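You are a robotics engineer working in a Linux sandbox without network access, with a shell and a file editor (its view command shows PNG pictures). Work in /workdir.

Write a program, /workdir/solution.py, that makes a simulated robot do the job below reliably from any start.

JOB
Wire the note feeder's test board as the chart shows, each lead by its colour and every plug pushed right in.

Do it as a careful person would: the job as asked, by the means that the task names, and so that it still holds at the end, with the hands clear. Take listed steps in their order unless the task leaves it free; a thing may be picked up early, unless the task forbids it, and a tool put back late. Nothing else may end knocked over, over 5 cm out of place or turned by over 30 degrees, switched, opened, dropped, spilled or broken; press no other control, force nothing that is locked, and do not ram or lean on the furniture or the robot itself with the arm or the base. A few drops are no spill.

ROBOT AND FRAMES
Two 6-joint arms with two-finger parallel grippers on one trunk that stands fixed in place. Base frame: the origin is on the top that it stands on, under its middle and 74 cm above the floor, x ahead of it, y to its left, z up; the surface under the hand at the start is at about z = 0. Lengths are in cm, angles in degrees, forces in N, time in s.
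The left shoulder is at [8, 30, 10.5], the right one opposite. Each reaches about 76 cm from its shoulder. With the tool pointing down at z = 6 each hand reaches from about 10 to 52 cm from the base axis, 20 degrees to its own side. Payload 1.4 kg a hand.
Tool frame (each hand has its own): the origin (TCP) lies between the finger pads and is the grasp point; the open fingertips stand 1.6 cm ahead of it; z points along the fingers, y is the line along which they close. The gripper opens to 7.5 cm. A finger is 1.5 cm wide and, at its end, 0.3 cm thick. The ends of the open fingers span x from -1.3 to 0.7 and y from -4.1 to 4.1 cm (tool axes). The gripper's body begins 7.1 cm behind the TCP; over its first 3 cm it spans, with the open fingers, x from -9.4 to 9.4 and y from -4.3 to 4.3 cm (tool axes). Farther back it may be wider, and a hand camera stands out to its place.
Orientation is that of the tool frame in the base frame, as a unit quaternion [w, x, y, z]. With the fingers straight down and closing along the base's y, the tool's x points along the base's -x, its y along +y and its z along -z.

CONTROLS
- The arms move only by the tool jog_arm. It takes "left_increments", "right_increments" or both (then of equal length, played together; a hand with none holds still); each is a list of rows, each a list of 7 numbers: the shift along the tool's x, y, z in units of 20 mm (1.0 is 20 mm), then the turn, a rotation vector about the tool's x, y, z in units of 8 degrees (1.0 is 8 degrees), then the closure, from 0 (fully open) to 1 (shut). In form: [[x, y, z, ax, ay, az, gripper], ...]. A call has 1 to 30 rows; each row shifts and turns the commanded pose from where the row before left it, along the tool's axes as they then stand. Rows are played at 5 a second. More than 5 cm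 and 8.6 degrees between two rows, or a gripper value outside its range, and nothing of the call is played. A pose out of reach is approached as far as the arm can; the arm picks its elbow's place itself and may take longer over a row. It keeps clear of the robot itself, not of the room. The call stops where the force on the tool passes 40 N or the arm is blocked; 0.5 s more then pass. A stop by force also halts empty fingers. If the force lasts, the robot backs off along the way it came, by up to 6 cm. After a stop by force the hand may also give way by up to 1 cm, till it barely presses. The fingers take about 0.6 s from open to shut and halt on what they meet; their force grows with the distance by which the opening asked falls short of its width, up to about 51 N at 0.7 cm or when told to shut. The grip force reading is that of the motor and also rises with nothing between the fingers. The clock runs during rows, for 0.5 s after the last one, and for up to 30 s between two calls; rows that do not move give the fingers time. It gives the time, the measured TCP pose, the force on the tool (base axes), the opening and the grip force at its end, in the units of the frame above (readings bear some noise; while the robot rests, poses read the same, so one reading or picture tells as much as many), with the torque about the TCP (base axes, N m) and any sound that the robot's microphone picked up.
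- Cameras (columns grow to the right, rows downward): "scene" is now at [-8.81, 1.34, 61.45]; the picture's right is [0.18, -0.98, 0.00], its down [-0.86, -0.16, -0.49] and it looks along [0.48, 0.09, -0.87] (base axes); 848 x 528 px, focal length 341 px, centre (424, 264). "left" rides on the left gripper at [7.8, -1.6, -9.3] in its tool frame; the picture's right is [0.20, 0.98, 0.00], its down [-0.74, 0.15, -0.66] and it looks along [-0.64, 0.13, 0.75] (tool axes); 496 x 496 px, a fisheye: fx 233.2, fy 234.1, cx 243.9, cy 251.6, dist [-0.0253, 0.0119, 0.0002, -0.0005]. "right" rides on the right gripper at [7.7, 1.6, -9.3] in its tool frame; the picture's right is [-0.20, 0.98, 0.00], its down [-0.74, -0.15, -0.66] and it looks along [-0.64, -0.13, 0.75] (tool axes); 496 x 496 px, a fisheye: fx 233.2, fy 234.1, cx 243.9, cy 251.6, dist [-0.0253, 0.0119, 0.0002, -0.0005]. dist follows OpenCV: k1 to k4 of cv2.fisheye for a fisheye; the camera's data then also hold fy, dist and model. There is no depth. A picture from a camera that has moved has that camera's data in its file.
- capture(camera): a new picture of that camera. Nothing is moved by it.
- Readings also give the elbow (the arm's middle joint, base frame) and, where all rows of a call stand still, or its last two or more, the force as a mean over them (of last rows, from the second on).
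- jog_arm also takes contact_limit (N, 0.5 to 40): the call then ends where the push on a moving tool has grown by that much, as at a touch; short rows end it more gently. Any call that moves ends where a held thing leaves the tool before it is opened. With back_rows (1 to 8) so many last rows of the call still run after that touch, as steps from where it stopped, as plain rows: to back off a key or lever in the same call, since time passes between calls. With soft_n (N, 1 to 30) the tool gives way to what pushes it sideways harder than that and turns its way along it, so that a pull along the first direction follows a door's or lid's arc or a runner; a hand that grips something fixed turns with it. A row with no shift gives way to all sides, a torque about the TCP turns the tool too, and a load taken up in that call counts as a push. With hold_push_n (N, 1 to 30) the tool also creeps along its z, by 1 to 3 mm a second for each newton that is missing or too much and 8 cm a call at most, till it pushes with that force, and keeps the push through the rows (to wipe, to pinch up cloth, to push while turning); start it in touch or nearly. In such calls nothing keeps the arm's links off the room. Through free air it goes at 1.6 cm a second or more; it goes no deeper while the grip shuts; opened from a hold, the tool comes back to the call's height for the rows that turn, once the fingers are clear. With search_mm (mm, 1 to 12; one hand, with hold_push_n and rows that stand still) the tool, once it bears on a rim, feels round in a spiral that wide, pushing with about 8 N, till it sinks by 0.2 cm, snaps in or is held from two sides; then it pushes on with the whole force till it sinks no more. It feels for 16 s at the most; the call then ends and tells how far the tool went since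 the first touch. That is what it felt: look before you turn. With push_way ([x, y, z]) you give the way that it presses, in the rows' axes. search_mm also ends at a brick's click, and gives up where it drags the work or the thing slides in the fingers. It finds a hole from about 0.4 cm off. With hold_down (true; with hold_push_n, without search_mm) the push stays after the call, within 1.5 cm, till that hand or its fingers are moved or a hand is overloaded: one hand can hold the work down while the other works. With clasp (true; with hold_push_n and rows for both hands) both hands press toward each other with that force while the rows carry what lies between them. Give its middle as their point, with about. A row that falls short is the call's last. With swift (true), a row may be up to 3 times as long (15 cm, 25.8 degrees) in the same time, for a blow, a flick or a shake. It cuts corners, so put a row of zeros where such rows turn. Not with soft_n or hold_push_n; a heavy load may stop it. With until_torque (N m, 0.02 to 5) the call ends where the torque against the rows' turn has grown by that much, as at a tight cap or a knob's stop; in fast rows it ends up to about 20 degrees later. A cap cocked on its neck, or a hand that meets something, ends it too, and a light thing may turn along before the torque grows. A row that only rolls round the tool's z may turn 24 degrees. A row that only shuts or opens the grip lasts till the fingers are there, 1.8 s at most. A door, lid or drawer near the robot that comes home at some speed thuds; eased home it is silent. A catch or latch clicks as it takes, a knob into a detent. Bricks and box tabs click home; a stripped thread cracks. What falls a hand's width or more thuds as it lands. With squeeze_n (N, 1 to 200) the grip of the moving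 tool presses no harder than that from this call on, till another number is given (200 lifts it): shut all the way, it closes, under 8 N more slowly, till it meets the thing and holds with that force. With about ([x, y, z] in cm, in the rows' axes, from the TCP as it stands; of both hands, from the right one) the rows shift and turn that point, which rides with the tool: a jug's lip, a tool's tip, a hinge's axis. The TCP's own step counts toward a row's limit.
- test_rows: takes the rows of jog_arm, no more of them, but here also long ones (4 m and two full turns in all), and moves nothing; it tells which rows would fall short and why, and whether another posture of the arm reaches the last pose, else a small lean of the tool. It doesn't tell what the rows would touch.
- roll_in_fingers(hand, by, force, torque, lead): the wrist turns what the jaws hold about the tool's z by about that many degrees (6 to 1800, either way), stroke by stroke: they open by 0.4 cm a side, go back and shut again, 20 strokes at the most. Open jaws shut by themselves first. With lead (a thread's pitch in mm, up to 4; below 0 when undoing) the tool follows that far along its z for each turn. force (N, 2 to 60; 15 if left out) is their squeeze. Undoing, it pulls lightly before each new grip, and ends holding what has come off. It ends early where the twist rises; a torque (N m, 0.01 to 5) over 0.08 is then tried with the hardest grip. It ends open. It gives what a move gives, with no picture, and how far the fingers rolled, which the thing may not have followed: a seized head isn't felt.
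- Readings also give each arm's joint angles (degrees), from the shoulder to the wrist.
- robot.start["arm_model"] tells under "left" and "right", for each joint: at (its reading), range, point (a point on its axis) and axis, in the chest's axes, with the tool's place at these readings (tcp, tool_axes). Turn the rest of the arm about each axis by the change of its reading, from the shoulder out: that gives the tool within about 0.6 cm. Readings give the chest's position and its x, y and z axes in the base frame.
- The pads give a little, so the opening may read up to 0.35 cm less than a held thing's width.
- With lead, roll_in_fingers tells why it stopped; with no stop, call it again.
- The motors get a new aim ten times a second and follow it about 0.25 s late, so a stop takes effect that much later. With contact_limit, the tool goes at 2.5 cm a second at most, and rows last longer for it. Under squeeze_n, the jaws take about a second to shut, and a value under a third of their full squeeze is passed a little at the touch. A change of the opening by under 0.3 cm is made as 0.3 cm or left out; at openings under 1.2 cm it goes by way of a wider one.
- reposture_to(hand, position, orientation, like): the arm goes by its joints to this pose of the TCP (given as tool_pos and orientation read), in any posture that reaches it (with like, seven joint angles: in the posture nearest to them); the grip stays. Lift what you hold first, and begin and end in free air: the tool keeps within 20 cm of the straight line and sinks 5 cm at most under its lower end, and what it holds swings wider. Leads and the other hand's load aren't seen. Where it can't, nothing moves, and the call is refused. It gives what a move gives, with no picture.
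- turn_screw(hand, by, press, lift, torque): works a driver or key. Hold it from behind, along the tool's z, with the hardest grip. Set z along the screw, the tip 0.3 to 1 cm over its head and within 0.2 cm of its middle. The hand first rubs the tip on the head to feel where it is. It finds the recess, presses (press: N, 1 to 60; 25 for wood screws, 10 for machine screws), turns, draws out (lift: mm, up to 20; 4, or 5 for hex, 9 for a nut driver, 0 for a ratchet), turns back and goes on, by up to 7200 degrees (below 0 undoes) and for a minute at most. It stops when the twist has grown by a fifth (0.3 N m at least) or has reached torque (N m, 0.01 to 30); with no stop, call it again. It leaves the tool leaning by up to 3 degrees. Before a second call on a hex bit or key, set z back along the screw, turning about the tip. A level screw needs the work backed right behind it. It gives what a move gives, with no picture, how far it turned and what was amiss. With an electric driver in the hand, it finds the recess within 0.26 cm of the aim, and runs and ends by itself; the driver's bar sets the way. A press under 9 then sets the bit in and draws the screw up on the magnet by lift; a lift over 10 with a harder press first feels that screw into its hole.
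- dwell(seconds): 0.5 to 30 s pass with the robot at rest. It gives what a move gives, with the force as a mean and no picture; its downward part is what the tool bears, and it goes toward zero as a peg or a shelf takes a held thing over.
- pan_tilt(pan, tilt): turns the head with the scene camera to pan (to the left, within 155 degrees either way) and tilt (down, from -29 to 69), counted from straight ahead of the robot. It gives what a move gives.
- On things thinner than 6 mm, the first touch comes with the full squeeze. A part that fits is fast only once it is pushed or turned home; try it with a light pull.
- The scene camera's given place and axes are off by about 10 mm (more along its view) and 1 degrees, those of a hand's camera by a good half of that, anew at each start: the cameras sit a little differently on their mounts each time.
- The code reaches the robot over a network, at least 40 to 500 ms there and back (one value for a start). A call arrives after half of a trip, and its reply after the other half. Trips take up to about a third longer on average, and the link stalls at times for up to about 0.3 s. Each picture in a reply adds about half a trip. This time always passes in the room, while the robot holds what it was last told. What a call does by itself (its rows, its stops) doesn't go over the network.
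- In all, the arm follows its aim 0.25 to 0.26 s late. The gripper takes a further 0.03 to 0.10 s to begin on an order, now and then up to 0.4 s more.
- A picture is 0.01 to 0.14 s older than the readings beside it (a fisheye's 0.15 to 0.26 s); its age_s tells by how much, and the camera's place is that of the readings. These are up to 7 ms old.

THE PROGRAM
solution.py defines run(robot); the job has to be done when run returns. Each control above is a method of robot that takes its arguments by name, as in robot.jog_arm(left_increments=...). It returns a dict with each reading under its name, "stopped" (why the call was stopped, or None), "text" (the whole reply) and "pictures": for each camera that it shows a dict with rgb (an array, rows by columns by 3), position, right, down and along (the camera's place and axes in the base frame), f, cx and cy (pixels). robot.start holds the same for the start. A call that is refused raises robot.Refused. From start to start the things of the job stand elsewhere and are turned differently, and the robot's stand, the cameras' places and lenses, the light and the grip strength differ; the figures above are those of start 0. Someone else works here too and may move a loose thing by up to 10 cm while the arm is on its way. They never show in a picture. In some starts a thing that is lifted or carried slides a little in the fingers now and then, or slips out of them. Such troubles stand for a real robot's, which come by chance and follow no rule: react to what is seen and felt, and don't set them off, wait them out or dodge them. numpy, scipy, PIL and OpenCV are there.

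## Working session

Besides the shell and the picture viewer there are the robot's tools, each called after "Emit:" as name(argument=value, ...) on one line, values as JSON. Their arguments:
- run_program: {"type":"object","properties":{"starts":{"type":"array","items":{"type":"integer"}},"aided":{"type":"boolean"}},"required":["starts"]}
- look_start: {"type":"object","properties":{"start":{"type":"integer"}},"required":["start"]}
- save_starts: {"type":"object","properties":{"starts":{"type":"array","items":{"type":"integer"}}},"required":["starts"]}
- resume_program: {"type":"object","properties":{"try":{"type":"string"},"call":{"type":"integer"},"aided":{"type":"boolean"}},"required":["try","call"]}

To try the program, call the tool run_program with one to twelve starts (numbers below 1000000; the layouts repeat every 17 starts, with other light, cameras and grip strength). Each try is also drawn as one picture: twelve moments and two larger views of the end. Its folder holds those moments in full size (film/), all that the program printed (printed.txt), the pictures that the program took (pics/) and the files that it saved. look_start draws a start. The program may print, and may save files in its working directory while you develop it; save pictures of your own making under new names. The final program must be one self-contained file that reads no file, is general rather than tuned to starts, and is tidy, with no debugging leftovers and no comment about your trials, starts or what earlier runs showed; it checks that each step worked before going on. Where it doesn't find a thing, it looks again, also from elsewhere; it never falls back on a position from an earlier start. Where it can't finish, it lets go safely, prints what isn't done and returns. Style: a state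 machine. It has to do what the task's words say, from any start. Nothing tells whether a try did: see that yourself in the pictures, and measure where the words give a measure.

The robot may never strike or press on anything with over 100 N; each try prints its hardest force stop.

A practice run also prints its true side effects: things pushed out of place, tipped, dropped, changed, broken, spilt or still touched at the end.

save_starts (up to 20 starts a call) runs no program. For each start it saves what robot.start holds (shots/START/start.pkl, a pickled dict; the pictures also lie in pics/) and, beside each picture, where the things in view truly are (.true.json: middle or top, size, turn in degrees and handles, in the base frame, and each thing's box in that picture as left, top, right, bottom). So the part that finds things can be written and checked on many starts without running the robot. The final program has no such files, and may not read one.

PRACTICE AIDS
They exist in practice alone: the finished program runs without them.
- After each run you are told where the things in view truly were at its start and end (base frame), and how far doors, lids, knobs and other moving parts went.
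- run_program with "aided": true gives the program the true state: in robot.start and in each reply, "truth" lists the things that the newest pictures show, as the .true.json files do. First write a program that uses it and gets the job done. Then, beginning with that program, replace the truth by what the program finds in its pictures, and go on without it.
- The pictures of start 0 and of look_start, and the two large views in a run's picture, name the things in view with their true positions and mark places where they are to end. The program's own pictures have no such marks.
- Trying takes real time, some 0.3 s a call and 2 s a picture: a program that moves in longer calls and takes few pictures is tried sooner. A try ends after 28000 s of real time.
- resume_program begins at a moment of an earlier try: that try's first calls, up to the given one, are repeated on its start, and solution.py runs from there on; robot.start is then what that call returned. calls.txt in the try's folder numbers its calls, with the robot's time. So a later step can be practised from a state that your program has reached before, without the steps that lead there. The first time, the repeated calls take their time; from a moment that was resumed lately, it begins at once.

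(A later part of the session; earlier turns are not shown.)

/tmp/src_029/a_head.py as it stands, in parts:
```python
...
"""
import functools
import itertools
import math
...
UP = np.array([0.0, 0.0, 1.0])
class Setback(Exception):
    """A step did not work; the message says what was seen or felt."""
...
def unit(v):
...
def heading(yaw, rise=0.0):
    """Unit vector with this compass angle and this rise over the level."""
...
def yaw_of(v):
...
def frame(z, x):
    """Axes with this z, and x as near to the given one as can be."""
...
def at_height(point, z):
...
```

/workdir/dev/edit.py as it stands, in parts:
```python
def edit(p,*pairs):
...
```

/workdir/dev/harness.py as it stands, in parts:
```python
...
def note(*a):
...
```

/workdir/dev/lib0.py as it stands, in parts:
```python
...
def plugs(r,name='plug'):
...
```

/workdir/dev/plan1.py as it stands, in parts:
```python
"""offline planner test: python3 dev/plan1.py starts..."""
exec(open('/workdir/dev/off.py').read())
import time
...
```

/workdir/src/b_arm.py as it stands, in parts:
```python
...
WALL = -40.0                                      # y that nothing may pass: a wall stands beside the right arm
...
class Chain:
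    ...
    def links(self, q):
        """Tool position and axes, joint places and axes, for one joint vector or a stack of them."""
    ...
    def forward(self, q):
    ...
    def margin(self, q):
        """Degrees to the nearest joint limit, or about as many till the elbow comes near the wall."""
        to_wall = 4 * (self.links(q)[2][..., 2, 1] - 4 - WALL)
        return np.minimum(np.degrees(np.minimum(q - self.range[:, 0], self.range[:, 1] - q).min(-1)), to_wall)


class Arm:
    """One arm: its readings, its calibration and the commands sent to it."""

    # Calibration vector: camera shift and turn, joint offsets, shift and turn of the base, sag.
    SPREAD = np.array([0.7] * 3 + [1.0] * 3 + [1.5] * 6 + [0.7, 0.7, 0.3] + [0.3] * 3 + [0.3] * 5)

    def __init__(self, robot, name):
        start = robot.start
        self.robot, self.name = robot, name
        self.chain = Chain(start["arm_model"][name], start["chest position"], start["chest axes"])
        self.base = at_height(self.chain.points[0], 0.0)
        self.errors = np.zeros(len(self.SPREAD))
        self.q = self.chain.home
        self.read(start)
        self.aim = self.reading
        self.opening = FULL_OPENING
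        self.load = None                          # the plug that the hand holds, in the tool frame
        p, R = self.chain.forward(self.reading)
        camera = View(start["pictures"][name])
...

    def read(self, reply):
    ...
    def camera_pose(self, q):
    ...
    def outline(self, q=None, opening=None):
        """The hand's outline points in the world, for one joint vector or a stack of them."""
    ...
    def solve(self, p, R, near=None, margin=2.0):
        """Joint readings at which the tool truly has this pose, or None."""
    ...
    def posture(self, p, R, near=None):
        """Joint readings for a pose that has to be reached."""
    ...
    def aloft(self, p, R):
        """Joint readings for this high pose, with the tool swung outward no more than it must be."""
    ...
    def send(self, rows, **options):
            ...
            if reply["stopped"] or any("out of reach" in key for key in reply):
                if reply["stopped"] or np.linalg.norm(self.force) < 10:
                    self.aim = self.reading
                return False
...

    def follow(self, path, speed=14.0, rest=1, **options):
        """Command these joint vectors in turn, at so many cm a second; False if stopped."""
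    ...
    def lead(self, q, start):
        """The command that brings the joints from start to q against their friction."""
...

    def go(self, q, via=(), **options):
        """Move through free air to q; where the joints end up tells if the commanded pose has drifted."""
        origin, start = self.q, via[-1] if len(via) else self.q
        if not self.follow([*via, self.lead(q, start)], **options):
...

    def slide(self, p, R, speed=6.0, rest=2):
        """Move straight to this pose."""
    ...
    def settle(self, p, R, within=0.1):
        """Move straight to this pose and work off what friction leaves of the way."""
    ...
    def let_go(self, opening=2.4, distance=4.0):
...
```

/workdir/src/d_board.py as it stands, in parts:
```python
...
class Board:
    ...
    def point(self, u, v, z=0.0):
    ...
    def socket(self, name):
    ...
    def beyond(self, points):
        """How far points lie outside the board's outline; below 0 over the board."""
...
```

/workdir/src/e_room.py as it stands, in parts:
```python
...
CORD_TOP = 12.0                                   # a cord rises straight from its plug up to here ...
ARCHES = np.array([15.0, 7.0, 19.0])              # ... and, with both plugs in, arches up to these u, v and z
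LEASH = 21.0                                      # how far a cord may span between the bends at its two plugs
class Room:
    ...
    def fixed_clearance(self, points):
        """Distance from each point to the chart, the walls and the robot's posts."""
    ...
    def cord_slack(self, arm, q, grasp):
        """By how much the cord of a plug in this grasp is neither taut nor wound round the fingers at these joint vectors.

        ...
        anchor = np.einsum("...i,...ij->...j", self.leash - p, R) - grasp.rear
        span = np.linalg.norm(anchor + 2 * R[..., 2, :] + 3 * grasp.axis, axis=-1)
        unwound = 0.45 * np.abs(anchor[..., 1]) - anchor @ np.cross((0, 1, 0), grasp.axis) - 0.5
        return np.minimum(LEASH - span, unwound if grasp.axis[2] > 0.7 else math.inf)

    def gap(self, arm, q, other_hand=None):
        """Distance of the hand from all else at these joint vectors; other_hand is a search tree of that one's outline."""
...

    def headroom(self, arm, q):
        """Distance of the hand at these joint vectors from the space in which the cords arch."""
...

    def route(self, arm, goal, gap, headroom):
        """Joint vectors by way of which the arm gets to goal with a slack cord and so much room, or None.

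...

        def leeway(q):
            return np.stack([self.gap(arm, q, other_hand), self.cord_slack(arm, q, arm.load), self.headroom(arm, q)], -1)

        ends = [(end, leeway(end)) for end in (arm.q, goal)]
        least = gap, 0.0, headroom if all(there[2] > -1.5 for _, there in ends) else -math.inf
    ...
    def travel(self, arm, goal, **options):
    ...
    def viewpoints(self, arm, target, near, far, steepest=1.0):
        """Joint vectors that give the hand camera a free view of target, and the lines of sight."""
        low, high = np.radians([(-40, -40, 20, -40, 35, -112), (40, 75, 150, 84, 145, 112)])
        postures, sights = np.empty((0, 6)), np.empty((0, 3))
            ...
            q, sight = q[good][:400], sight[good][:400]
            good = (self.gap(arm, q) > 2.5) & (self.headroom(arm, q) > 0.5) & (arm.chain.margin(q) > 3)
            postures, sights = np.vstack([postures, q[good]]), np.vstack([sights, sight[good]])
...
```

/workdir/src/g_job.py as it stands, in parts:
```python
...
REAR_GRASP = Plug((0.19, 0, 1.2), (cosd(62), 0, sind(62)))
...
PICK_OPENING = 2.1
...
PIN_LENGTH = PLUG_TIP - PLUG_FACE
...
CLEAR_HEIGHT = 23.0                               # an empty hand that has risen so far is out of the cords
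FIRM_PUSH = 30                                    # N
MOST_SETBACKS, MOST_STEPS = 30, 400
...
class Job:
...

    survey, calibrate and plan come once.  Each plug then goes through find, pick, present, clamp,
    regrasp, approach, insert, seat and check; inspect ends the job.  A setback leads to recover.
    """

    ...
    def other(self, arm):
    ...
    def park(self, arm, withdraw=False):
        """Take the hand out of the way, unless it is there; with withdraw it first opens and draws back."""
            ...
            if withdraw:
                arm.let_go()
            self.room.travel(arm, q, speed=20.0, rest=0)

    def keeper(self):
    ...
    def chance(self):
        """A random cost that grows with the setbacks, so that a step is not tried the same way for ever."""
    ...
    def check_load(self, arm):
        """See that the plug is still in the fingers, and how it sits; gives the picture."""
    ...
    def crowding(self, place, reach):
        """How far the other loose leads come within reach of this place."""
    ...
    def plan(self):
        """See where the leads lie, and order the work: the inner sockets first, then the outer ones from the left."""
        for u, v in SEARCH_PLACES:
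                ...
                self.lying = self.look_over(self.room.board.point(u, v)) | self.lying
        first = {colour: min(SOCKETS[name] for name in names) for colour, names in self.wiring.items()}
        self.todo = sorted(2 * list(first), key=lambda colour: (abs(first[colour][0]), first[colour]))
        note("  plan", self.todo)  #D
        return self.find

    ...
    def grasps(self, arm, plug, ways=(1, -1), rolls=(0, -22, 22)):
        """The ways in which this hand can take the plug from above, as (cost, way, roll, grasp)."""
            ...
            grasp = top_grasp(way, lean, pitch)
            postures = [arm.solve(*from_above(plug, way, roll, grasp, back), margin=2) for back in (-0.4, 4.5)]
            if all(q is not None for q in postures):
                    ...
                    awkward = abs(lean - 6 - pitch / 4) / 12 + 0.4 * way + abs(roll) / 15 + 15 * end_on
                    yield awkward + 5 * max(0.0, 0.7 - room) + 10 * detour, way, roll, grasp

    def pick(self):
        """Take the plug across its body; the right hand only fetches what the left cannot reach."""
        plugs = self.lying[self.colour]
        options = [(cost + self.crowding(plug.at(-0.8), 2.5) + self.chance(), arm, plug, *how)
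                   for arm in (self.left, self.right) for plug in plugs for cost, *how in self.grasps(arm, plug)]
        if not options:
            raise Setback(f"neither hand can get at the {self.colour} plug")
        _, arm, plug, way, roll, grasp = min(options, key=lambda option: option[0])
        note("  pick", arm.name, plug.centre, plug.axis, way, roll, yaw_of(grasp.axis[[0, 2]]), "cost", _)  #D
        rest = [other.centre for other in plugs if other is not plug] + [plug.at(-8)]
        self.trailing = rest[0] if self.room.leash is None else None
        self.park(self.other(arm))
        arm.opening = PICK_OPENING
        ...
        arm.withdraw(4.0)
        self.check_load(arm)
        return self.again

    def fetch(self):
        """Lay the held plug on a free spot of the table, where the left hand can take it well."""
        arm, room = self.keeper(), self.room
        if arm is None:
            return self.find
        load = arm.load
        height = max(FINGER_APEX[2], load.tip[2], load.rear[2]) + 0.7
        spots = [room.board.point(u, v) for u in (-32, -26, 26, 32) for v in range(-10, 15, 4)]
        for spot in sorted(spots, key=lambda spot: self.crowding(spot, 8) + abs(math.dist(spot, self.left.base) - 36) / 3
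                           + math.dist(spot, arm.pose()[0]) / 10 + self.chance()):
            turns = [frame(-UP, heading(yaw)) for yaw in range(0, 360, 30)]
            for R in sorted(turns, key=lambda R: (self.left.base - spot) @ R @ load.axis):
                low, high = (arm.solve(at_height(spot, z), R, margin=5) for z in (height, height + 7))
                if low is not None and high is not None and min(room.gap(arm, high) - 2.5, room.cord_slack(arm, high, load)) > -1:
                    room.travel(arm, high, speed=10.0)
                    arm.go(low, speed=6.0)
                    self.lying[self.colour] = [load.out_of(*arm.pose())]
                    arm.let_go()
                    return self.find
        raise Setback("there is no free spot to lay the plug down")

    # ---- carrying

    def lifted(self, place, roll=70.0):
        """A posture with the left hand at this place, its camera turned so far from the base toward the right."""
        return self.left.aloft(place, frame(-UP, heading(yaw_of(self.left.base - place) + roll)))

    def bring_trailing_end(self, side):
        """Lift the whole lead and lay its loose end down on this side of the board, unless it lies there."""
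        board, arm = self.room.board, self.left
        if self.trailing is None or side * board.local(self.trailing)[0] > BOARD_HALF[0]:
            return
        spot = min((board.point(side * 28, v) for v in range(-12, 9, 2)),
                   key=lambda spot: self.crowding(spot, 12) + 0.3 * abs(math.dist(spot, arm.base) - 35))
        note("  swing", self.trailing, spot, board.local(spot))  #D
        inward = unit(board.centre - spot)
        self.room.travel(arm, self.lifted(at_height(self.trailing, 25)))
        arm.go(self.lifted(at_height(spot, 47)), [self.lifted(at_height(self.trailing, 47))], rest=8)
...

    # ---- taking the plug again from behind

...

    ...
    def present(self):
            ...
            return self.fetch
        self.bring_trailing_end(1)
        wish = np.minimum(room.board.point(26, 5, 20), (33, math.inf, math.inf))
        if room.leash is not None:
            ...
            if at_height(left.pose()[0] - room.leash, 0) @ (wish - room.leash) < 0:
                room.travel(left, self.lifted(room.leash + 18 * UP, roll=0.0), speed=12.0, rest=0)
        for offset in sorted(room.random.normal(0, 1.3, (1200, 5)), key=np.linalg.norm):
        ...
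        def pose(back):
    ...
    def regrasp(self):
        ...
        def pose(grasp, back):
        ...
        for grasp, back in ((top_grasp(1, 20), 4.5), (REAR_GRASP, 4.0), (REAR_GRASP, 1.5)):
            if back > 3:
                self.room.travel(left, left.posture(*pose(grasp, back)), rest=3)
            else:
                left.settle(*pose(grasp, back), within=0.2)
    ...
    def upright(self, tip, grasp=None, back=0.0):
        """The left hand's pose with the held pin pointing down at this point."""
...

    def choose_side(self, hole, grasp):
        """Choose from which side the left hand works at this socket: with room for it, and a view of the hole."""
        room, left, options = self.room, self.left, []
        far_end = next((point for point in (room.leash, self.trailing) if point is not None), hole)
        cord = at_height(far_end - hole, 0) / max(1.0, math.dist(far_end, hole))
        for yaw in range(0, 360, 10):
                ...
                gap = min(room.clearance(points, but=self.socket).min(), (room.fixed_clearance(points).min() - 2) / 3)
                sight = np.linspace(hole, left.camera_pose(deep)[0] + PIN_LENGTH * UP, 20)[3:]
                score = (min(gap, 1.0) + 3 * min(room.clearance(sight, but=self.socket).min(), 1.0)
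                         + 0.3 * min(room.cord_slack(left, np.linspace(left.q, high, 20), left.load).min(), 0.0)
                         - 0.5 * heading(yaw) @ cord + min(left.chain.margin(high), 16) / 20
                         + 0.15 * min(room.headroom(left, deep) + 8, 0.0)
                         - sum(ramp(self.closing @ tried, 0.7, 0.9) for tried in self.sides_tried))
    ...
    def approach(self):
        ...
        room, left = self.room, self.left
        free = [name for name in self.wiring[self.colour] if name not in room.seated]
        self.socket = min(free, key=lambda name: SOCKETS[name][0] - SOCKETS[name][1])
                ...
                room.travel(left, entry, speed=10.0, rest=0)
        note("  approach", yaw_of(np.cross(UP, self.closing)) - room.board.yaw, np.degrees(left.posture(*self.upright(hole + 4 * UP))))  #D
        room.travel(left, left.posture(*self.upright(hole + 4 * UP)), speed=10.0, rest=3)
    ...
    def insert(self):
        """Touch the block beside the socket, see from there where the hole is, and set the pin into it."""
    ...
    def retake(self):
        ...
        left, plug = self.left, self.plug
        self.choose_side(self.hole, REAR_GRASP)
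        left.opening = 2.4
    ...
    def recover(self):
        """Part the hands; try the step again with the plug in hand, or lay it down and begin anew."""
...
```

```bash
cd /workdir && rm -rf /tmp/src_031 && cp -r src /tmp/src_031 && python3 - <<'EOF'
import sys
sys.path.insert(0,'/workdir/dev'); from edit import edit
edit('a_head.py',('import functools\n','import contextlib\nimport functools\n'))
edit('b_arm.py',
(('        """Degrees to the nearest joint limit','\n\n\nclass Arm'),
'''        """Degrees to the nearest joint limit; a nearly straight elbow, or one near the wall, counts like a limit."""
        to_limit = np.degrees(np.minimum(q - self.range[:, 0], self.range[:, 1] - q).min(-1))
        to_straight = (np.maximum(np.degrees(q[..., 2]) - 18, 0) / 10) ** 2
        to_wall = 4 * (self.links(q)[2][..., 2, 1] - 4 - WALL)
        return np.min([to_limit, to_straight, to_wall], 0)'''),
('''        self.aim = self.reading
        self.opening''','''        self.aim = self.reading                   # the joint vector of the commanded pose ...
        self.aim_known = True                     # ... which the robot alters when a pose is out of reach
        self.opening'''),
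('''                if reply["stopped"] or np.linalg.norm(self.force) < 10:
''','''                self.aim_known = bool(reply["stopped"])
                if reply["stopped"] or np.linalg.norm(self.force) < 10:
'''),
('''    def go(self, q, via=(), **options):
        """Move through free air to q; where the joints end up tells if the commanded pose has drifted."""
''','''    def reset_aim(self):
        """Make the present pose the commanded one."""
        p, R = self.chain.forward(self.reading)
        x, y, z, w = Rotation.from_matrix(R).as_quat().tolist()
        like = np.insert(np.degrees(self.reading), 2, 0).tolist()
        with contextlib.suppress(self.robot.Refused):
            self.read(self.robot.reposture_to(hand=self.name, position=p.tolist(), orientation=[w, x, y, z], like=like))
            self.aim, self.aim_known = self.reading, True

    def go(self, q, via=(), **options):
        """Move through free air to q; where the joints end up tells if the commanded pose has drifted."""
        if not self.aim_known:
            self.reset_aim()
'''))
edit('e_room.py',
(('ARCHES = np.array','LEASH = '),'''ARCH_TOP, ARCH_SWAY, ARCH_BULGE = 19.0, 7.5, 2.5  # ... and with both plugs in it arches so high, aside and beyond them
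'''),
('''        span = np.linalg.norm(anchor + 2 * R[..., 2, :] + 3 * grasp.axis, axis=-1)
''','''        chord = anchor + 2 * R[..., 2, :] + 3 * grasp.axis
        bend = np.arccos(-unit(chord) @ grasp.axis)
        span = np.linalg.norm(chord, axis=-1) + 1.5 * (bend - np.sin(bend))
'''),
(('    def headroom(self','    def route('),'''    def headroom(self, points):
        """Distance from each point to the spaces in which the cords of finished leads arch."""
        local, gaps = self.board.local(points), [np.full(points.shape[:-1], math.inf)]
        for colour in COLOURS:
            ends = np.array([SOCKETS[name] for name, tint in self.seated.items() if tint == colour])
            if len(ends) == 2:
                span = np.abs(ends[0] - ends[1])
                half = np.r_[np.maximum(span / 2 + ARCH_BULGE, ARCH_SWAY - span), ARCH_TOP]
                gaps.append((np.abs(local - np.r_[ends.mean(0), 0]) - half).max(-1))
        return np.min(gaps, 0)

'''),
('''            return np.stack([self.gap(arm, q, other_hand), self.cord_slack(arm, q, arm.load), self.headroom(arm, q)], -1)
''','''            return np.stack([self.gap(arm, q, other_hand), self.cord_slack(arm, q, arm.load),
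                             self.headroom(arm.outline(q)).min(-1)], -1)
'''),
('(-40, -40, 20, -40, 35, -112)','(-40, -40, 36, -40, 35, -112)'),
('(self.headroom(arm, q) > 0.5)','(self.headroom(arm.outline(q)).min(-1) > 0)'))
edit('g_job.py',
('FIRM_PUSH = 30 ','HANGING_HEIGHT = 53.0                             # a lead that hangs from so high passes over the arches\nFIRM_PUSH = 30 '),
('''    regrasp, approach, insert, seat and check; inspect ends the job.  A setback leads to recover.
''','''    regrasp, approach, insert, seat and check; inspect ends the job.  rake and fetch move a plug that
    lies badly, retake takes hold of one that stands proud, and a setback leads to recover.
'''),
(("        first = {colour: min(SOCKETS","        note(\"  plan\""),'''        ends = {colour: min(SOCKETS[name] for name in names) for colour, names in self.wiring.items()}
        self.todo = sorted(2 * list(ends), key=lambda colour: (abs(ends[colour][0]), -ends[colour][1], ends[colour]))
        restrict(self)  #D
'''),
('the inner sockets first, then the outer ones from the left."""','the inner sockets from the back, then the outer ones."""'),
('''back), margin=2) for back in (-0.4, 4.5)]''','''back), margin=0.5) for back in (-0.4, 4.5)]'''),
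('''                    yield awkward + 5 * max(0.0, 0.7 - room) + 10 * detour, way, roll, grasp
''','''                    strained = max(0.0, 4 - arm.chain.margin(np.array(postures)).min())
                    hooked = max(0.0, 1 - self.room.headroom(arm.camera_pose(postures[0])[0]))
                    yield awkward + (strained + hooked) / 2 + 5 * max(0.0, 0.7 - room) + 10 * detour, way, roll, grasp

    def first_socket(self):
        """The socket for the plug in work: of its lead's free ones, the left one or the back one."""
        free = [name for name in self.wiring[self.colour] if name not in self.room.seated]
        return min(free, key=lambda name: SOCKETS[name][0] - SOCKETS[name][1])

    def curls_back(self, plug):
        """Whether, with this plug seated first, the cord's own bend would draw the other one toward the board."""
        side = SOCKETS[self.first_socket()][0]
        return any(side * np.cross(plug.axis, other.centre - plug.centre)[2] > 0 for other in self.lying[self.colour])
'''),
(('        plugs = self.lying[self.colour]\n        options','        note("  pick"'),'''        plugs = self.lying[self.colour]
        options = [(cost + self.crowding(plug.at(-0.8), 2.5) + 2.5 * self.curls_back(plug) + self.chance(), arm, plug, *how)
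                   for arm in (self.left, self.right) for plug in plugs for cost, *how in self.grasps(arm, plug)]
        cost, *best = min(options, key=lambda option: option[0], default=[math.inf])
        if -2 < self.room.board.beyond(plugs[0].centre) < 2.5 and self.room.leash is not None and cost > 4 - self.chance():
            return self.rake
        if not options:
            raise Setback(f"neither hand can get at the {self.colour} plug")
        arm, plug, way, roll, grasp = best
'''),
('"cost", _)  #D','"cost", cost, self.curls_back(plug))  #D'),
('''        self.check_load(arm)
        return self.again

''','''        self.check_load(arm)
        if self.room.leash is None:
            self.draw_out(arm, plugs)
        return self.again

    def draw_out(self, arm, plugs):
        """Draw the lead of these plugs along the table, if its loop lies under the board."""
        onward = unit(at_height(np.mean([plug.axis for plug in plugs], 0), 0))
        loop = np.mean([plug.centre for plug in plugs], 0) - np.outer(range(4, 16), onward)
        depth, (p, R) = 3.5 - self.room.board.beyond(loop).min(), arm.pose()
        for distance in np.arange(min(2 * depth + 4, 16), 4, -2):
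            q = arm.solve(p + distance * onward, R, arm.q)
            if q is not None and self.room.gap(arm, q) > 1.5:
                note("  draw out", distance)  #D
                arm.slide(p + distance * onward, R)
                self.trailing = p + distance * onward
                return

    def rake(self):
        """Sweep a plug that lies at the board's edge out onto the table, with the shut fingers."""
        room, left, board = self.room, self.left, self.room.board
        place = board.local(self.lying[self.colour][0].centre)[:2]
        across = (np.abs(place) - BOARD_HALF).argmax()
        outward = np.sign(place[across]) * board.axes[:, across]
        edge = board.point(*place) + (0.4 - board.beyond(board.point(*place))) * outward
        stroke = [edge + out * outward + z * UP for out, z in ((0, 9), (0, 4.5), (0, 1.9), (3, 1.9), (7, 1.9), (9, 8))]
        self.park(self.right)
        left.opening = 0.0
        for along in sorted((1, -1), key=lambda along: self.chance()):
            R = frame(-UP - 0.3 * outward, along * np.cross(UP, outward))
            path = [left.solve(p + 0.5 * outward, R) for p in stroke]
            if all(q is not None for q in path) and room.fixed_clearance(left.outline(np.array(path))).min() > 1.5:
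                room.travel(left, path[0])
                left.settle(*left.pose(path[1]))
                note("  rake", place, along)  #D
                left.follow([left.lead(q, last) for last, q in zip(path[1:], path[2:])], speed=4.0)
                left.opening, self.failures = PICK_OPENING, self.failures + 1
                return self.find
        raise Setback(f"the {self.colour} plug cannot be swept clear of the board")

'''),
('''        raise Setback("there is no free spot to lay the plug down")
''','''        arm.let_go()
        raise Setback("there is no free spot to lay the plug down")
'''),
(('    def lifted(self','    # ---- taking the plug again'),'''    def lifted(self, place, height, camera=None):
        """A posture with the left hand so high over this place, its camera turned as nearly that way as may be."""
        inward = yaw_of(self.left.base - place)
        roll = 70 if camera is None else np.clip((yaw_of(camera) - inward + 180) % 360 - 180, -95, 95)
        return self.left.aloft(at_height(place, height), frame(-UP, heading(inward + roll)))

    def free_spot(self, hole):
        """A place on the table beside the board for the loose end of a lead that goes into this socket."""
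        board = self.room.board
        side = np.sign(board.local(hole)[0])

        def cost(spot):
            return (self.crowding(spot, 10) + 0.5 * max(0.0, abs(math.dist(spot, self.left.base) - 35) - 5)
                    + 0.1 * abs(board.local(spot)[1] - 6))

        return min((at_height(hole, 0) + 23 * side * heading(board.yaw + angle) for angle in range(-30, 31, 5)), key=cost)

    def lay_out(self, spot, hole, camera=None):
        """Lift the whole lead, lower its loose end on the spot, and draw it straight toward the hole."""
        left, inward = self.left, unit(at_height(hole - spot, 0))
        note("  swing", self.trailing, spot, self.room.board.local(spot))  #D
        self.room.travel(left, self.lifted(self.trailing, 25))
        left.go(self.lifted(self.trailing, HANGING_HEIGHT), rest=2)
        left.go(self.lifted(spot, HANGING_HEIGHT, camera), rest=8)
        via = [self.lifted(spot, height, camera) for height in (40, 28)]
        left.go(self.lifted(spot + 8 * inward, 20, camera), via, speed=8.0)
        self.trailing = spot

'''),
('''        self.bring_trailing_end(1)
''','''        if room.leash is None and room.board.local(self.trailing)[0] < BOARD_HALF[0]:
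            hole = room.board.socket("MOTOR +")
            self.lay_out(self.free_spot(hole), hole)
'''),
('self.lifted(room.leash + 18 * UP, roll=0.0)','self.lifted(room.leash, 26, left.base - room.leash)'),
('''            if back > 3:
                self.room.travel(left, left.posture(*pose(grasp, back)), rest=3)
''','''            if grasp is not REAR_GRASP and left.solve(*pose(grasp, back)) is None:
                continue
            if back > 3:
                self.room.travel(left, left.posture(*pose(grasp, back)), rest=3)
'''),
('def choose_side(self, hole, grasp):','def choose_side(self, hole, grasp, far_end):'),
('''with room for it, and a view of the hole."""''','''with room, a view of the hole, and the
        cord's far end away from the camera, which must not come under an arch."""'''),
('''        far_end = next((point for point in (room.leash, self.trailing) if point is not None), hole)
''',''),
('''                sight = np.linspace(hole, left.camera_pose(deep)[0] + PIN_LENGTH * UP, 20)[3:]
''','''                camera = left.camera_pose(deep)[0]
                sight = np.linspace(hole, camera + PIN_LENGTH * UP, 20)[3:]
'''),
('+ 0.15 * min(room.headroom(left, deep) + 8, 0.0)','+ 0.6 * min(room.headroom(camera) - 2.5, 0.0)'),
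(('        free = [name for name in self.wiring[self.colour] if name not in room.seated]','        note("  approach"'),'''        self.socket = self.first_socket()
        hole = room.board.socket(self.socket)
        if room.leash is None:
            spot = self.free_spot(hole)
            self.choose_side(hole, left.load, spot)
            self.lay_out(spot, hole, np.cross(UP, self.closing))
            entries = [hole + 9 * unit(at_height(spot - hole, 0)) + 4.5 * UP]
        else:
            self.choose_side(hole, left.load, room.leash)
            entries = [at_height(hole, z) for z in range(22, 11, -2) if math.dist(left.pose()[0][:2], hole[:2]) > 10]
        for tip in entries:
            q = left.solve(*self.upright(tip), margin=3)
            if q is not None and room.cord_slack(left, q, left.load) > 0.5:
                room.travel(left, q, speed=10.0, rest=0)
                break
'''),
('self.choose_side(self.hole, REAR_GRASP)','self.choose_side(self.hole, REAR_GRASP, self.hole)'))
open('/workdir/dev/harness.py','a').write('''ONLY = None
def restrict(job):
    if ONLY:
        for c in job.todo[:job.todo.index(ONLY[0])]:
            for n in job.wiring[c]: job.room.seated[n] = c
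        job.todo = [c for c in job.todo if c in ONLY]
''')
EOF
echo 'def restrict(j): pass' >> dev/off.py; cat dev/plan1.py
```

```text
"""offline planner test: python3 dev/plan1.py starts..."""
exec(open('/workdir/dev/off.py').read())
import time
WIRING={'red':['BATTERY +','SWITCH IN'],'yellow':['SWITCH OUT','BUTTON IN'],'blue':['MOTOR +','BUTTON OUT'],'black':['BATTERY -','MOTOR -']}
def setup(s):
    start=pickle.load(open(f'/workdir/shots/{s}/start.pkl','rb')); J=Job(Fake(start)); J.robot.Refused=KeyError
    T=json.load(open(f'/workdir/shots/{s}/pics/000_scene.true.json'))['things']
    b=[t for t in T if 'board' in t['name']][0]; B=Board(*b['centre'][:2],b['yaw'])
    C=Board(*B.point(0,CH)[:2],B.yaw)
    J.room=Room(B,C,(J.left,J.right)); J.wiring=WIRING; J.T=T
    for a in (J.left,J.right):
        def go(q,via=(),a=a,**k):
            a.path=[a.q,*via,q]; a.q=a.reading=a.aim=q
        a.go=go; a.opening=2.4
    return J
CH=21.0
if __name__=='__main__':
  for s in sys.argv[1:]:
    J=setup(s); room=J.room; B=room.board; L,Rr=J.left,J.right
    print('start',s,B.centre[:2],B.yaw)
    J.todo=['yellow','yellow','black','black','red','red','blue','blue']
    while J.todo:
        J.colour=J.todo[0]; room.leash=room.anchor(J.colour); J.trailing=None if room.leash is not None else B.point(-30 if J.colour=='blue' else 30,5); out=f'  {J.colour:6}'; t=time.time()
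        try:
            L.load=None; Rr.load=None; J.park(Rr); L.load=top_grasp(-1,8)
            L.q=J.lifted(B.point(28,3,6) if (room.leash is None)!=(J.colour=='blue') else B.point(-27,-6,6))
            nxt=J.present()
            if nxt!=J.clamp: raise Setback('no station')
            ps=J.handover_poses(*J.station); out+=f' st {B.local(J.station[0]).round()} x{J.station[0][0]:.0f} yaw{yaw_of(J.station[1]):.0f} m '
            out+=' '.join(f'{a.chain.margin(a.solve(*p)):.0f}' for a,p in zip((L,L,Rr),ps))
            room.travel(Rr,Rr.posture(ps[2][0]-8*ps[2][1][:,2],ps[2][1])); out+=f' r{len(Rr.path)-2}'
            L.load=REAR_GRASP.copy(); L.q=L.solve(*ps[1]); J.park(Rr); out+=f' r{len(Rr.path)-2}'
            out+=f' slack {room.cord_slack(L,L.q,L.load):.1f}'
            J.approach(); path=np.vstack([np.linspace(a,b,20) for a,b in zip(L.path,L.path[1:])])
            out+=f' | {J.socket:10} side {(yaw_of(np.cross(UP,J.closing))-B.yaw+180)%360-180:.0f} via{len(L.path)-2} m{L.chain.margin(L.q):.0f} cord {room.cord_slack(L,path,L.load).min():.1f} len {np.abs(np.diff(L.path,axis=0)).max(1).sum()/np.abs(L.path[-1]-L.path[0]).max():.1f} z{L.pose(path)[0][:,2].max():.0f}'
            if J.trailing is not None: out+=f' spot {B.local(J.trailing)[:2].round()}'
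            J.hole=B.socket(J.socket); room.seated[J.socket]=J.todo.pop(0); L.load=None; R0=L.pose()[1]; L.rise(23); J.sides_tried=[]; out+=f" views {len(room.viewpoints(L,J.hole,17,30,0.82)[0])} head {room.headroom(L,L.q):.0f}"; out+=f' rise {np.degrees(np.linalg.norm(rotvec(R0.T@L.pose()[1]))):.0f}'
        except Setback as e:
            out+=f' !! {e}'
            free=[n for n in WIRING[J.colour] if n not in room.seated]; room.seated[min(free,key=lambda n:SOCKETS[n][0]-SOCKETS[n][1])]=J.todo.pop(0)
        print(out,f'{time.time()-t:.1f}s')
```

```bash
cd /workdir; ls; ls dev src; wc -l src/*.py; cat dev/build.sh; cat dev/plan1.py
```

```text
dev
pics
runs
shots
solution.py
src
start0
dev:
b1.py
b2.py
b3.py
build.sh
cal.py
cal2.py
cal_s2.pkl
cam.py
chk.py
drag.py
e1.py
e10.py
e11.py
e12.py
e13.py
e14.py
e2.py
e3.py
e4.py
e5.py
e6.py
e7.py
e8.py
e9.py
edit.py
ev.py
f1.py
f2.py
f3.py
fits.py
g1.py
g2.py
g_job_old.txt
harness.py
kin1.py
kin2.py
lib0.py
lint.py
model2.py
mont.py
off.py
path.py
plan1.py
plan2.py
plan3.py
plan4.py
pv.py
res.py
seats.py
sec.sh
show.py
story.sh
t0.py
t1.py
t10.py
t11.py
t12.py
t13.py
t14.py
t15.py
t16.py
t17.py
t18.py
t19.py
t2.py
t20.py
t21.py
t22.py
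t23.py
t24.py
t25.py
t26.py
t27.py
t28.py
t3.py
t30.py
t31.py
t32.py
t33.py
t34.py
t35.py
t36.py
t37.py
t38.py
t39.py
t4.py
t40.py
t41.py
t42.py
t43.py
t44.py
t45.py
t46.py
t47.py
t48.py
t49.py
t5.py
t50.py
t51.py
t6.py
t7.py
t8.py
t9.py
x1.py

src:
a_head.py
b_arm.py
c_view.py
d_board.py
e_room.py
f_plug.py
g_job.py
   75 src/a_head.py
  329 src/b_arm.py
  156 src/c_view.py
  183 src/d_board.py
  177 src/e_room.py
  195 src/f_plug.py
  748 src/g_job.py
 1863 total
#!/bin/bash
# build.sh clean : the program alone;  build.sh [python lines...] : with the development harness
cd /workdir
if [ "$1" = clean ]; then cat src/[a-z]_*.py | grep -v '#D$' > solution.py; else cat src/[a-z]_*.py dev/harness.py > solution.py; for l in "$@"; do echo "$l" >> solution.py; done; fi
python3 -c "import ast;ast.parse(open('/workdir/solution.py').read())"
"""offline planner test: python3 dev/plan1.py starts..."""
exec(open('/workdir/dev/off.py').read())
import time
WIRING={'red':['BATTERY +','SWITCH IN'],'yellow':['SWITCH OUT','BUTTON IN'],'blue':['MOTOR +','BUTTON OUT'],'black':['BATTERY -','MOTOR -']}
def setup(s):
    start=pickle.load(open(f'/workdir/shots/{s}/start.pkl','rb')); J=Job(Fake(start)); J.robot.Refused=KeyError
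    T=json.load(open(f'/workdir/shots/{s}/pics/000_scene.true.json'))['things']
    b=[t for t in T if 'board' in t['name']][0]; B=Board(*b['centre'][:2],b['yaw'])
    C=Board(*B.point(0,CH)[:2],B.yaw)
    J.room=Room(B,C,(J.left,J.right)); J.wiring=WIRING; J.T=T
    for a in (J.left,J.right):
        def go(q,via=(),a=a,**k):
            a.path=[a.q,*via,q]; a.q=a.reading=a.aim=q
        a.go=go; a.opening=2.4
    return J
CH=21.0
if __name__=='__main__':
  for s in sys.argv[1:]:
    J=setup(s); room=J.room; B=room.board; L,Rr=J.left,J.right
    print('start',s,B.centre[:2],B.yaw)
    J.todo=['yellow','yellow','black','black','red','red','blue','blue']
    while J.todo:
        J.colour=J.todo[0]; room.leash=room.anchor(J.colour); J.trailing=None if room.leash is not None else B.point(-30 if J.colour=='blue' else 30,5); out=f'  {J.colour:6}'; t=time.time()
        try:
            L.load=None; Rr.load=None; J.park(Rr); L.load=top_grasp(-1,8)
            L.q=J.lifted(B.point(28,3,6) if (room.leash is None)!=(J.colour=='blue') else B.point(-27,-6,6))
            nxt=J.present()
            if nxt!=J.clamp: raise Setback('no station')
            ps=J.handover_poses(*J.station); out+=f' st {B.local(J.station[0]).round()} x{J.station[0][0]:.0f} yaw{yaw_of(J.station[1]):.0f} m '
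            out+=' '.join(f'{a.chain.margin(a.solve(*p)):.0f}' for a,p in zip((L,L,Rr),ps))
            room.travel(Rr,Rr.posture(ps[2][0]-8*ps[2][1][:,2],ps[2][1])); out+=f' r{len(Rr.path)-2}'
            L.load=REAR_GRASP.copy(); L.q=L.solve(*ps[1]); J.park(Rr); out+=f' r{len(Rr.path)-2}'
            out+=f' slack {room.cord_slack(L,L.q,L.load):.1f}'
            J.approach(); path=np.vstack([np.linspace(a,b,20) for a,b in zip(L.path,L.path[1:])])
            out+=f' | {J.socket:10} side {(yaw_of(np.cross(UP,J.closing))-B.yaw+180)%360-180:.0f} via{len(L.path)-2} m{L.chain.margin(L.q):.0f} cord {room.cord_slack(L,path,L.load).min():.1f} len {np.abs(np.diff(L.path,axis=0)).max(1).sum()/np.abs(L.path[-1]-L.path[0]).max():.1f} z{L.pose(path)[0][:,2].max():.0f}'
            if J.trailing is not None: out+=f' spot {B.local(J.trailing)[:2].round()}'
            J.hole=B.socket(J.socket); room.seated[J.socket]=J.todo.pop(0); L.load=None; R0=L.pose()[1]; L.rise(23); J.sides_tried=[]; out+=f" views {len(room.viewpoints(L,J.hole,17,30,0.82)[0])} head {room.headroom(L,L.q):.0f}"; out+=f' rise {np.degrees(np.linalg.norm(rotvec(R0.T@L.pose()[1]))):.0f}'
        except Setback as e:
            out+=f' !! {e}'
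            free=[n for n in WIRING[J.colour] if n not in room.seated]; room.seated[min(free,key=lambda n:SOCKETS[n][0]-SOCKETS[n][1])]=J.todo.pop(0)
        print(out,f'{time.time()-t:.1f}s')
```

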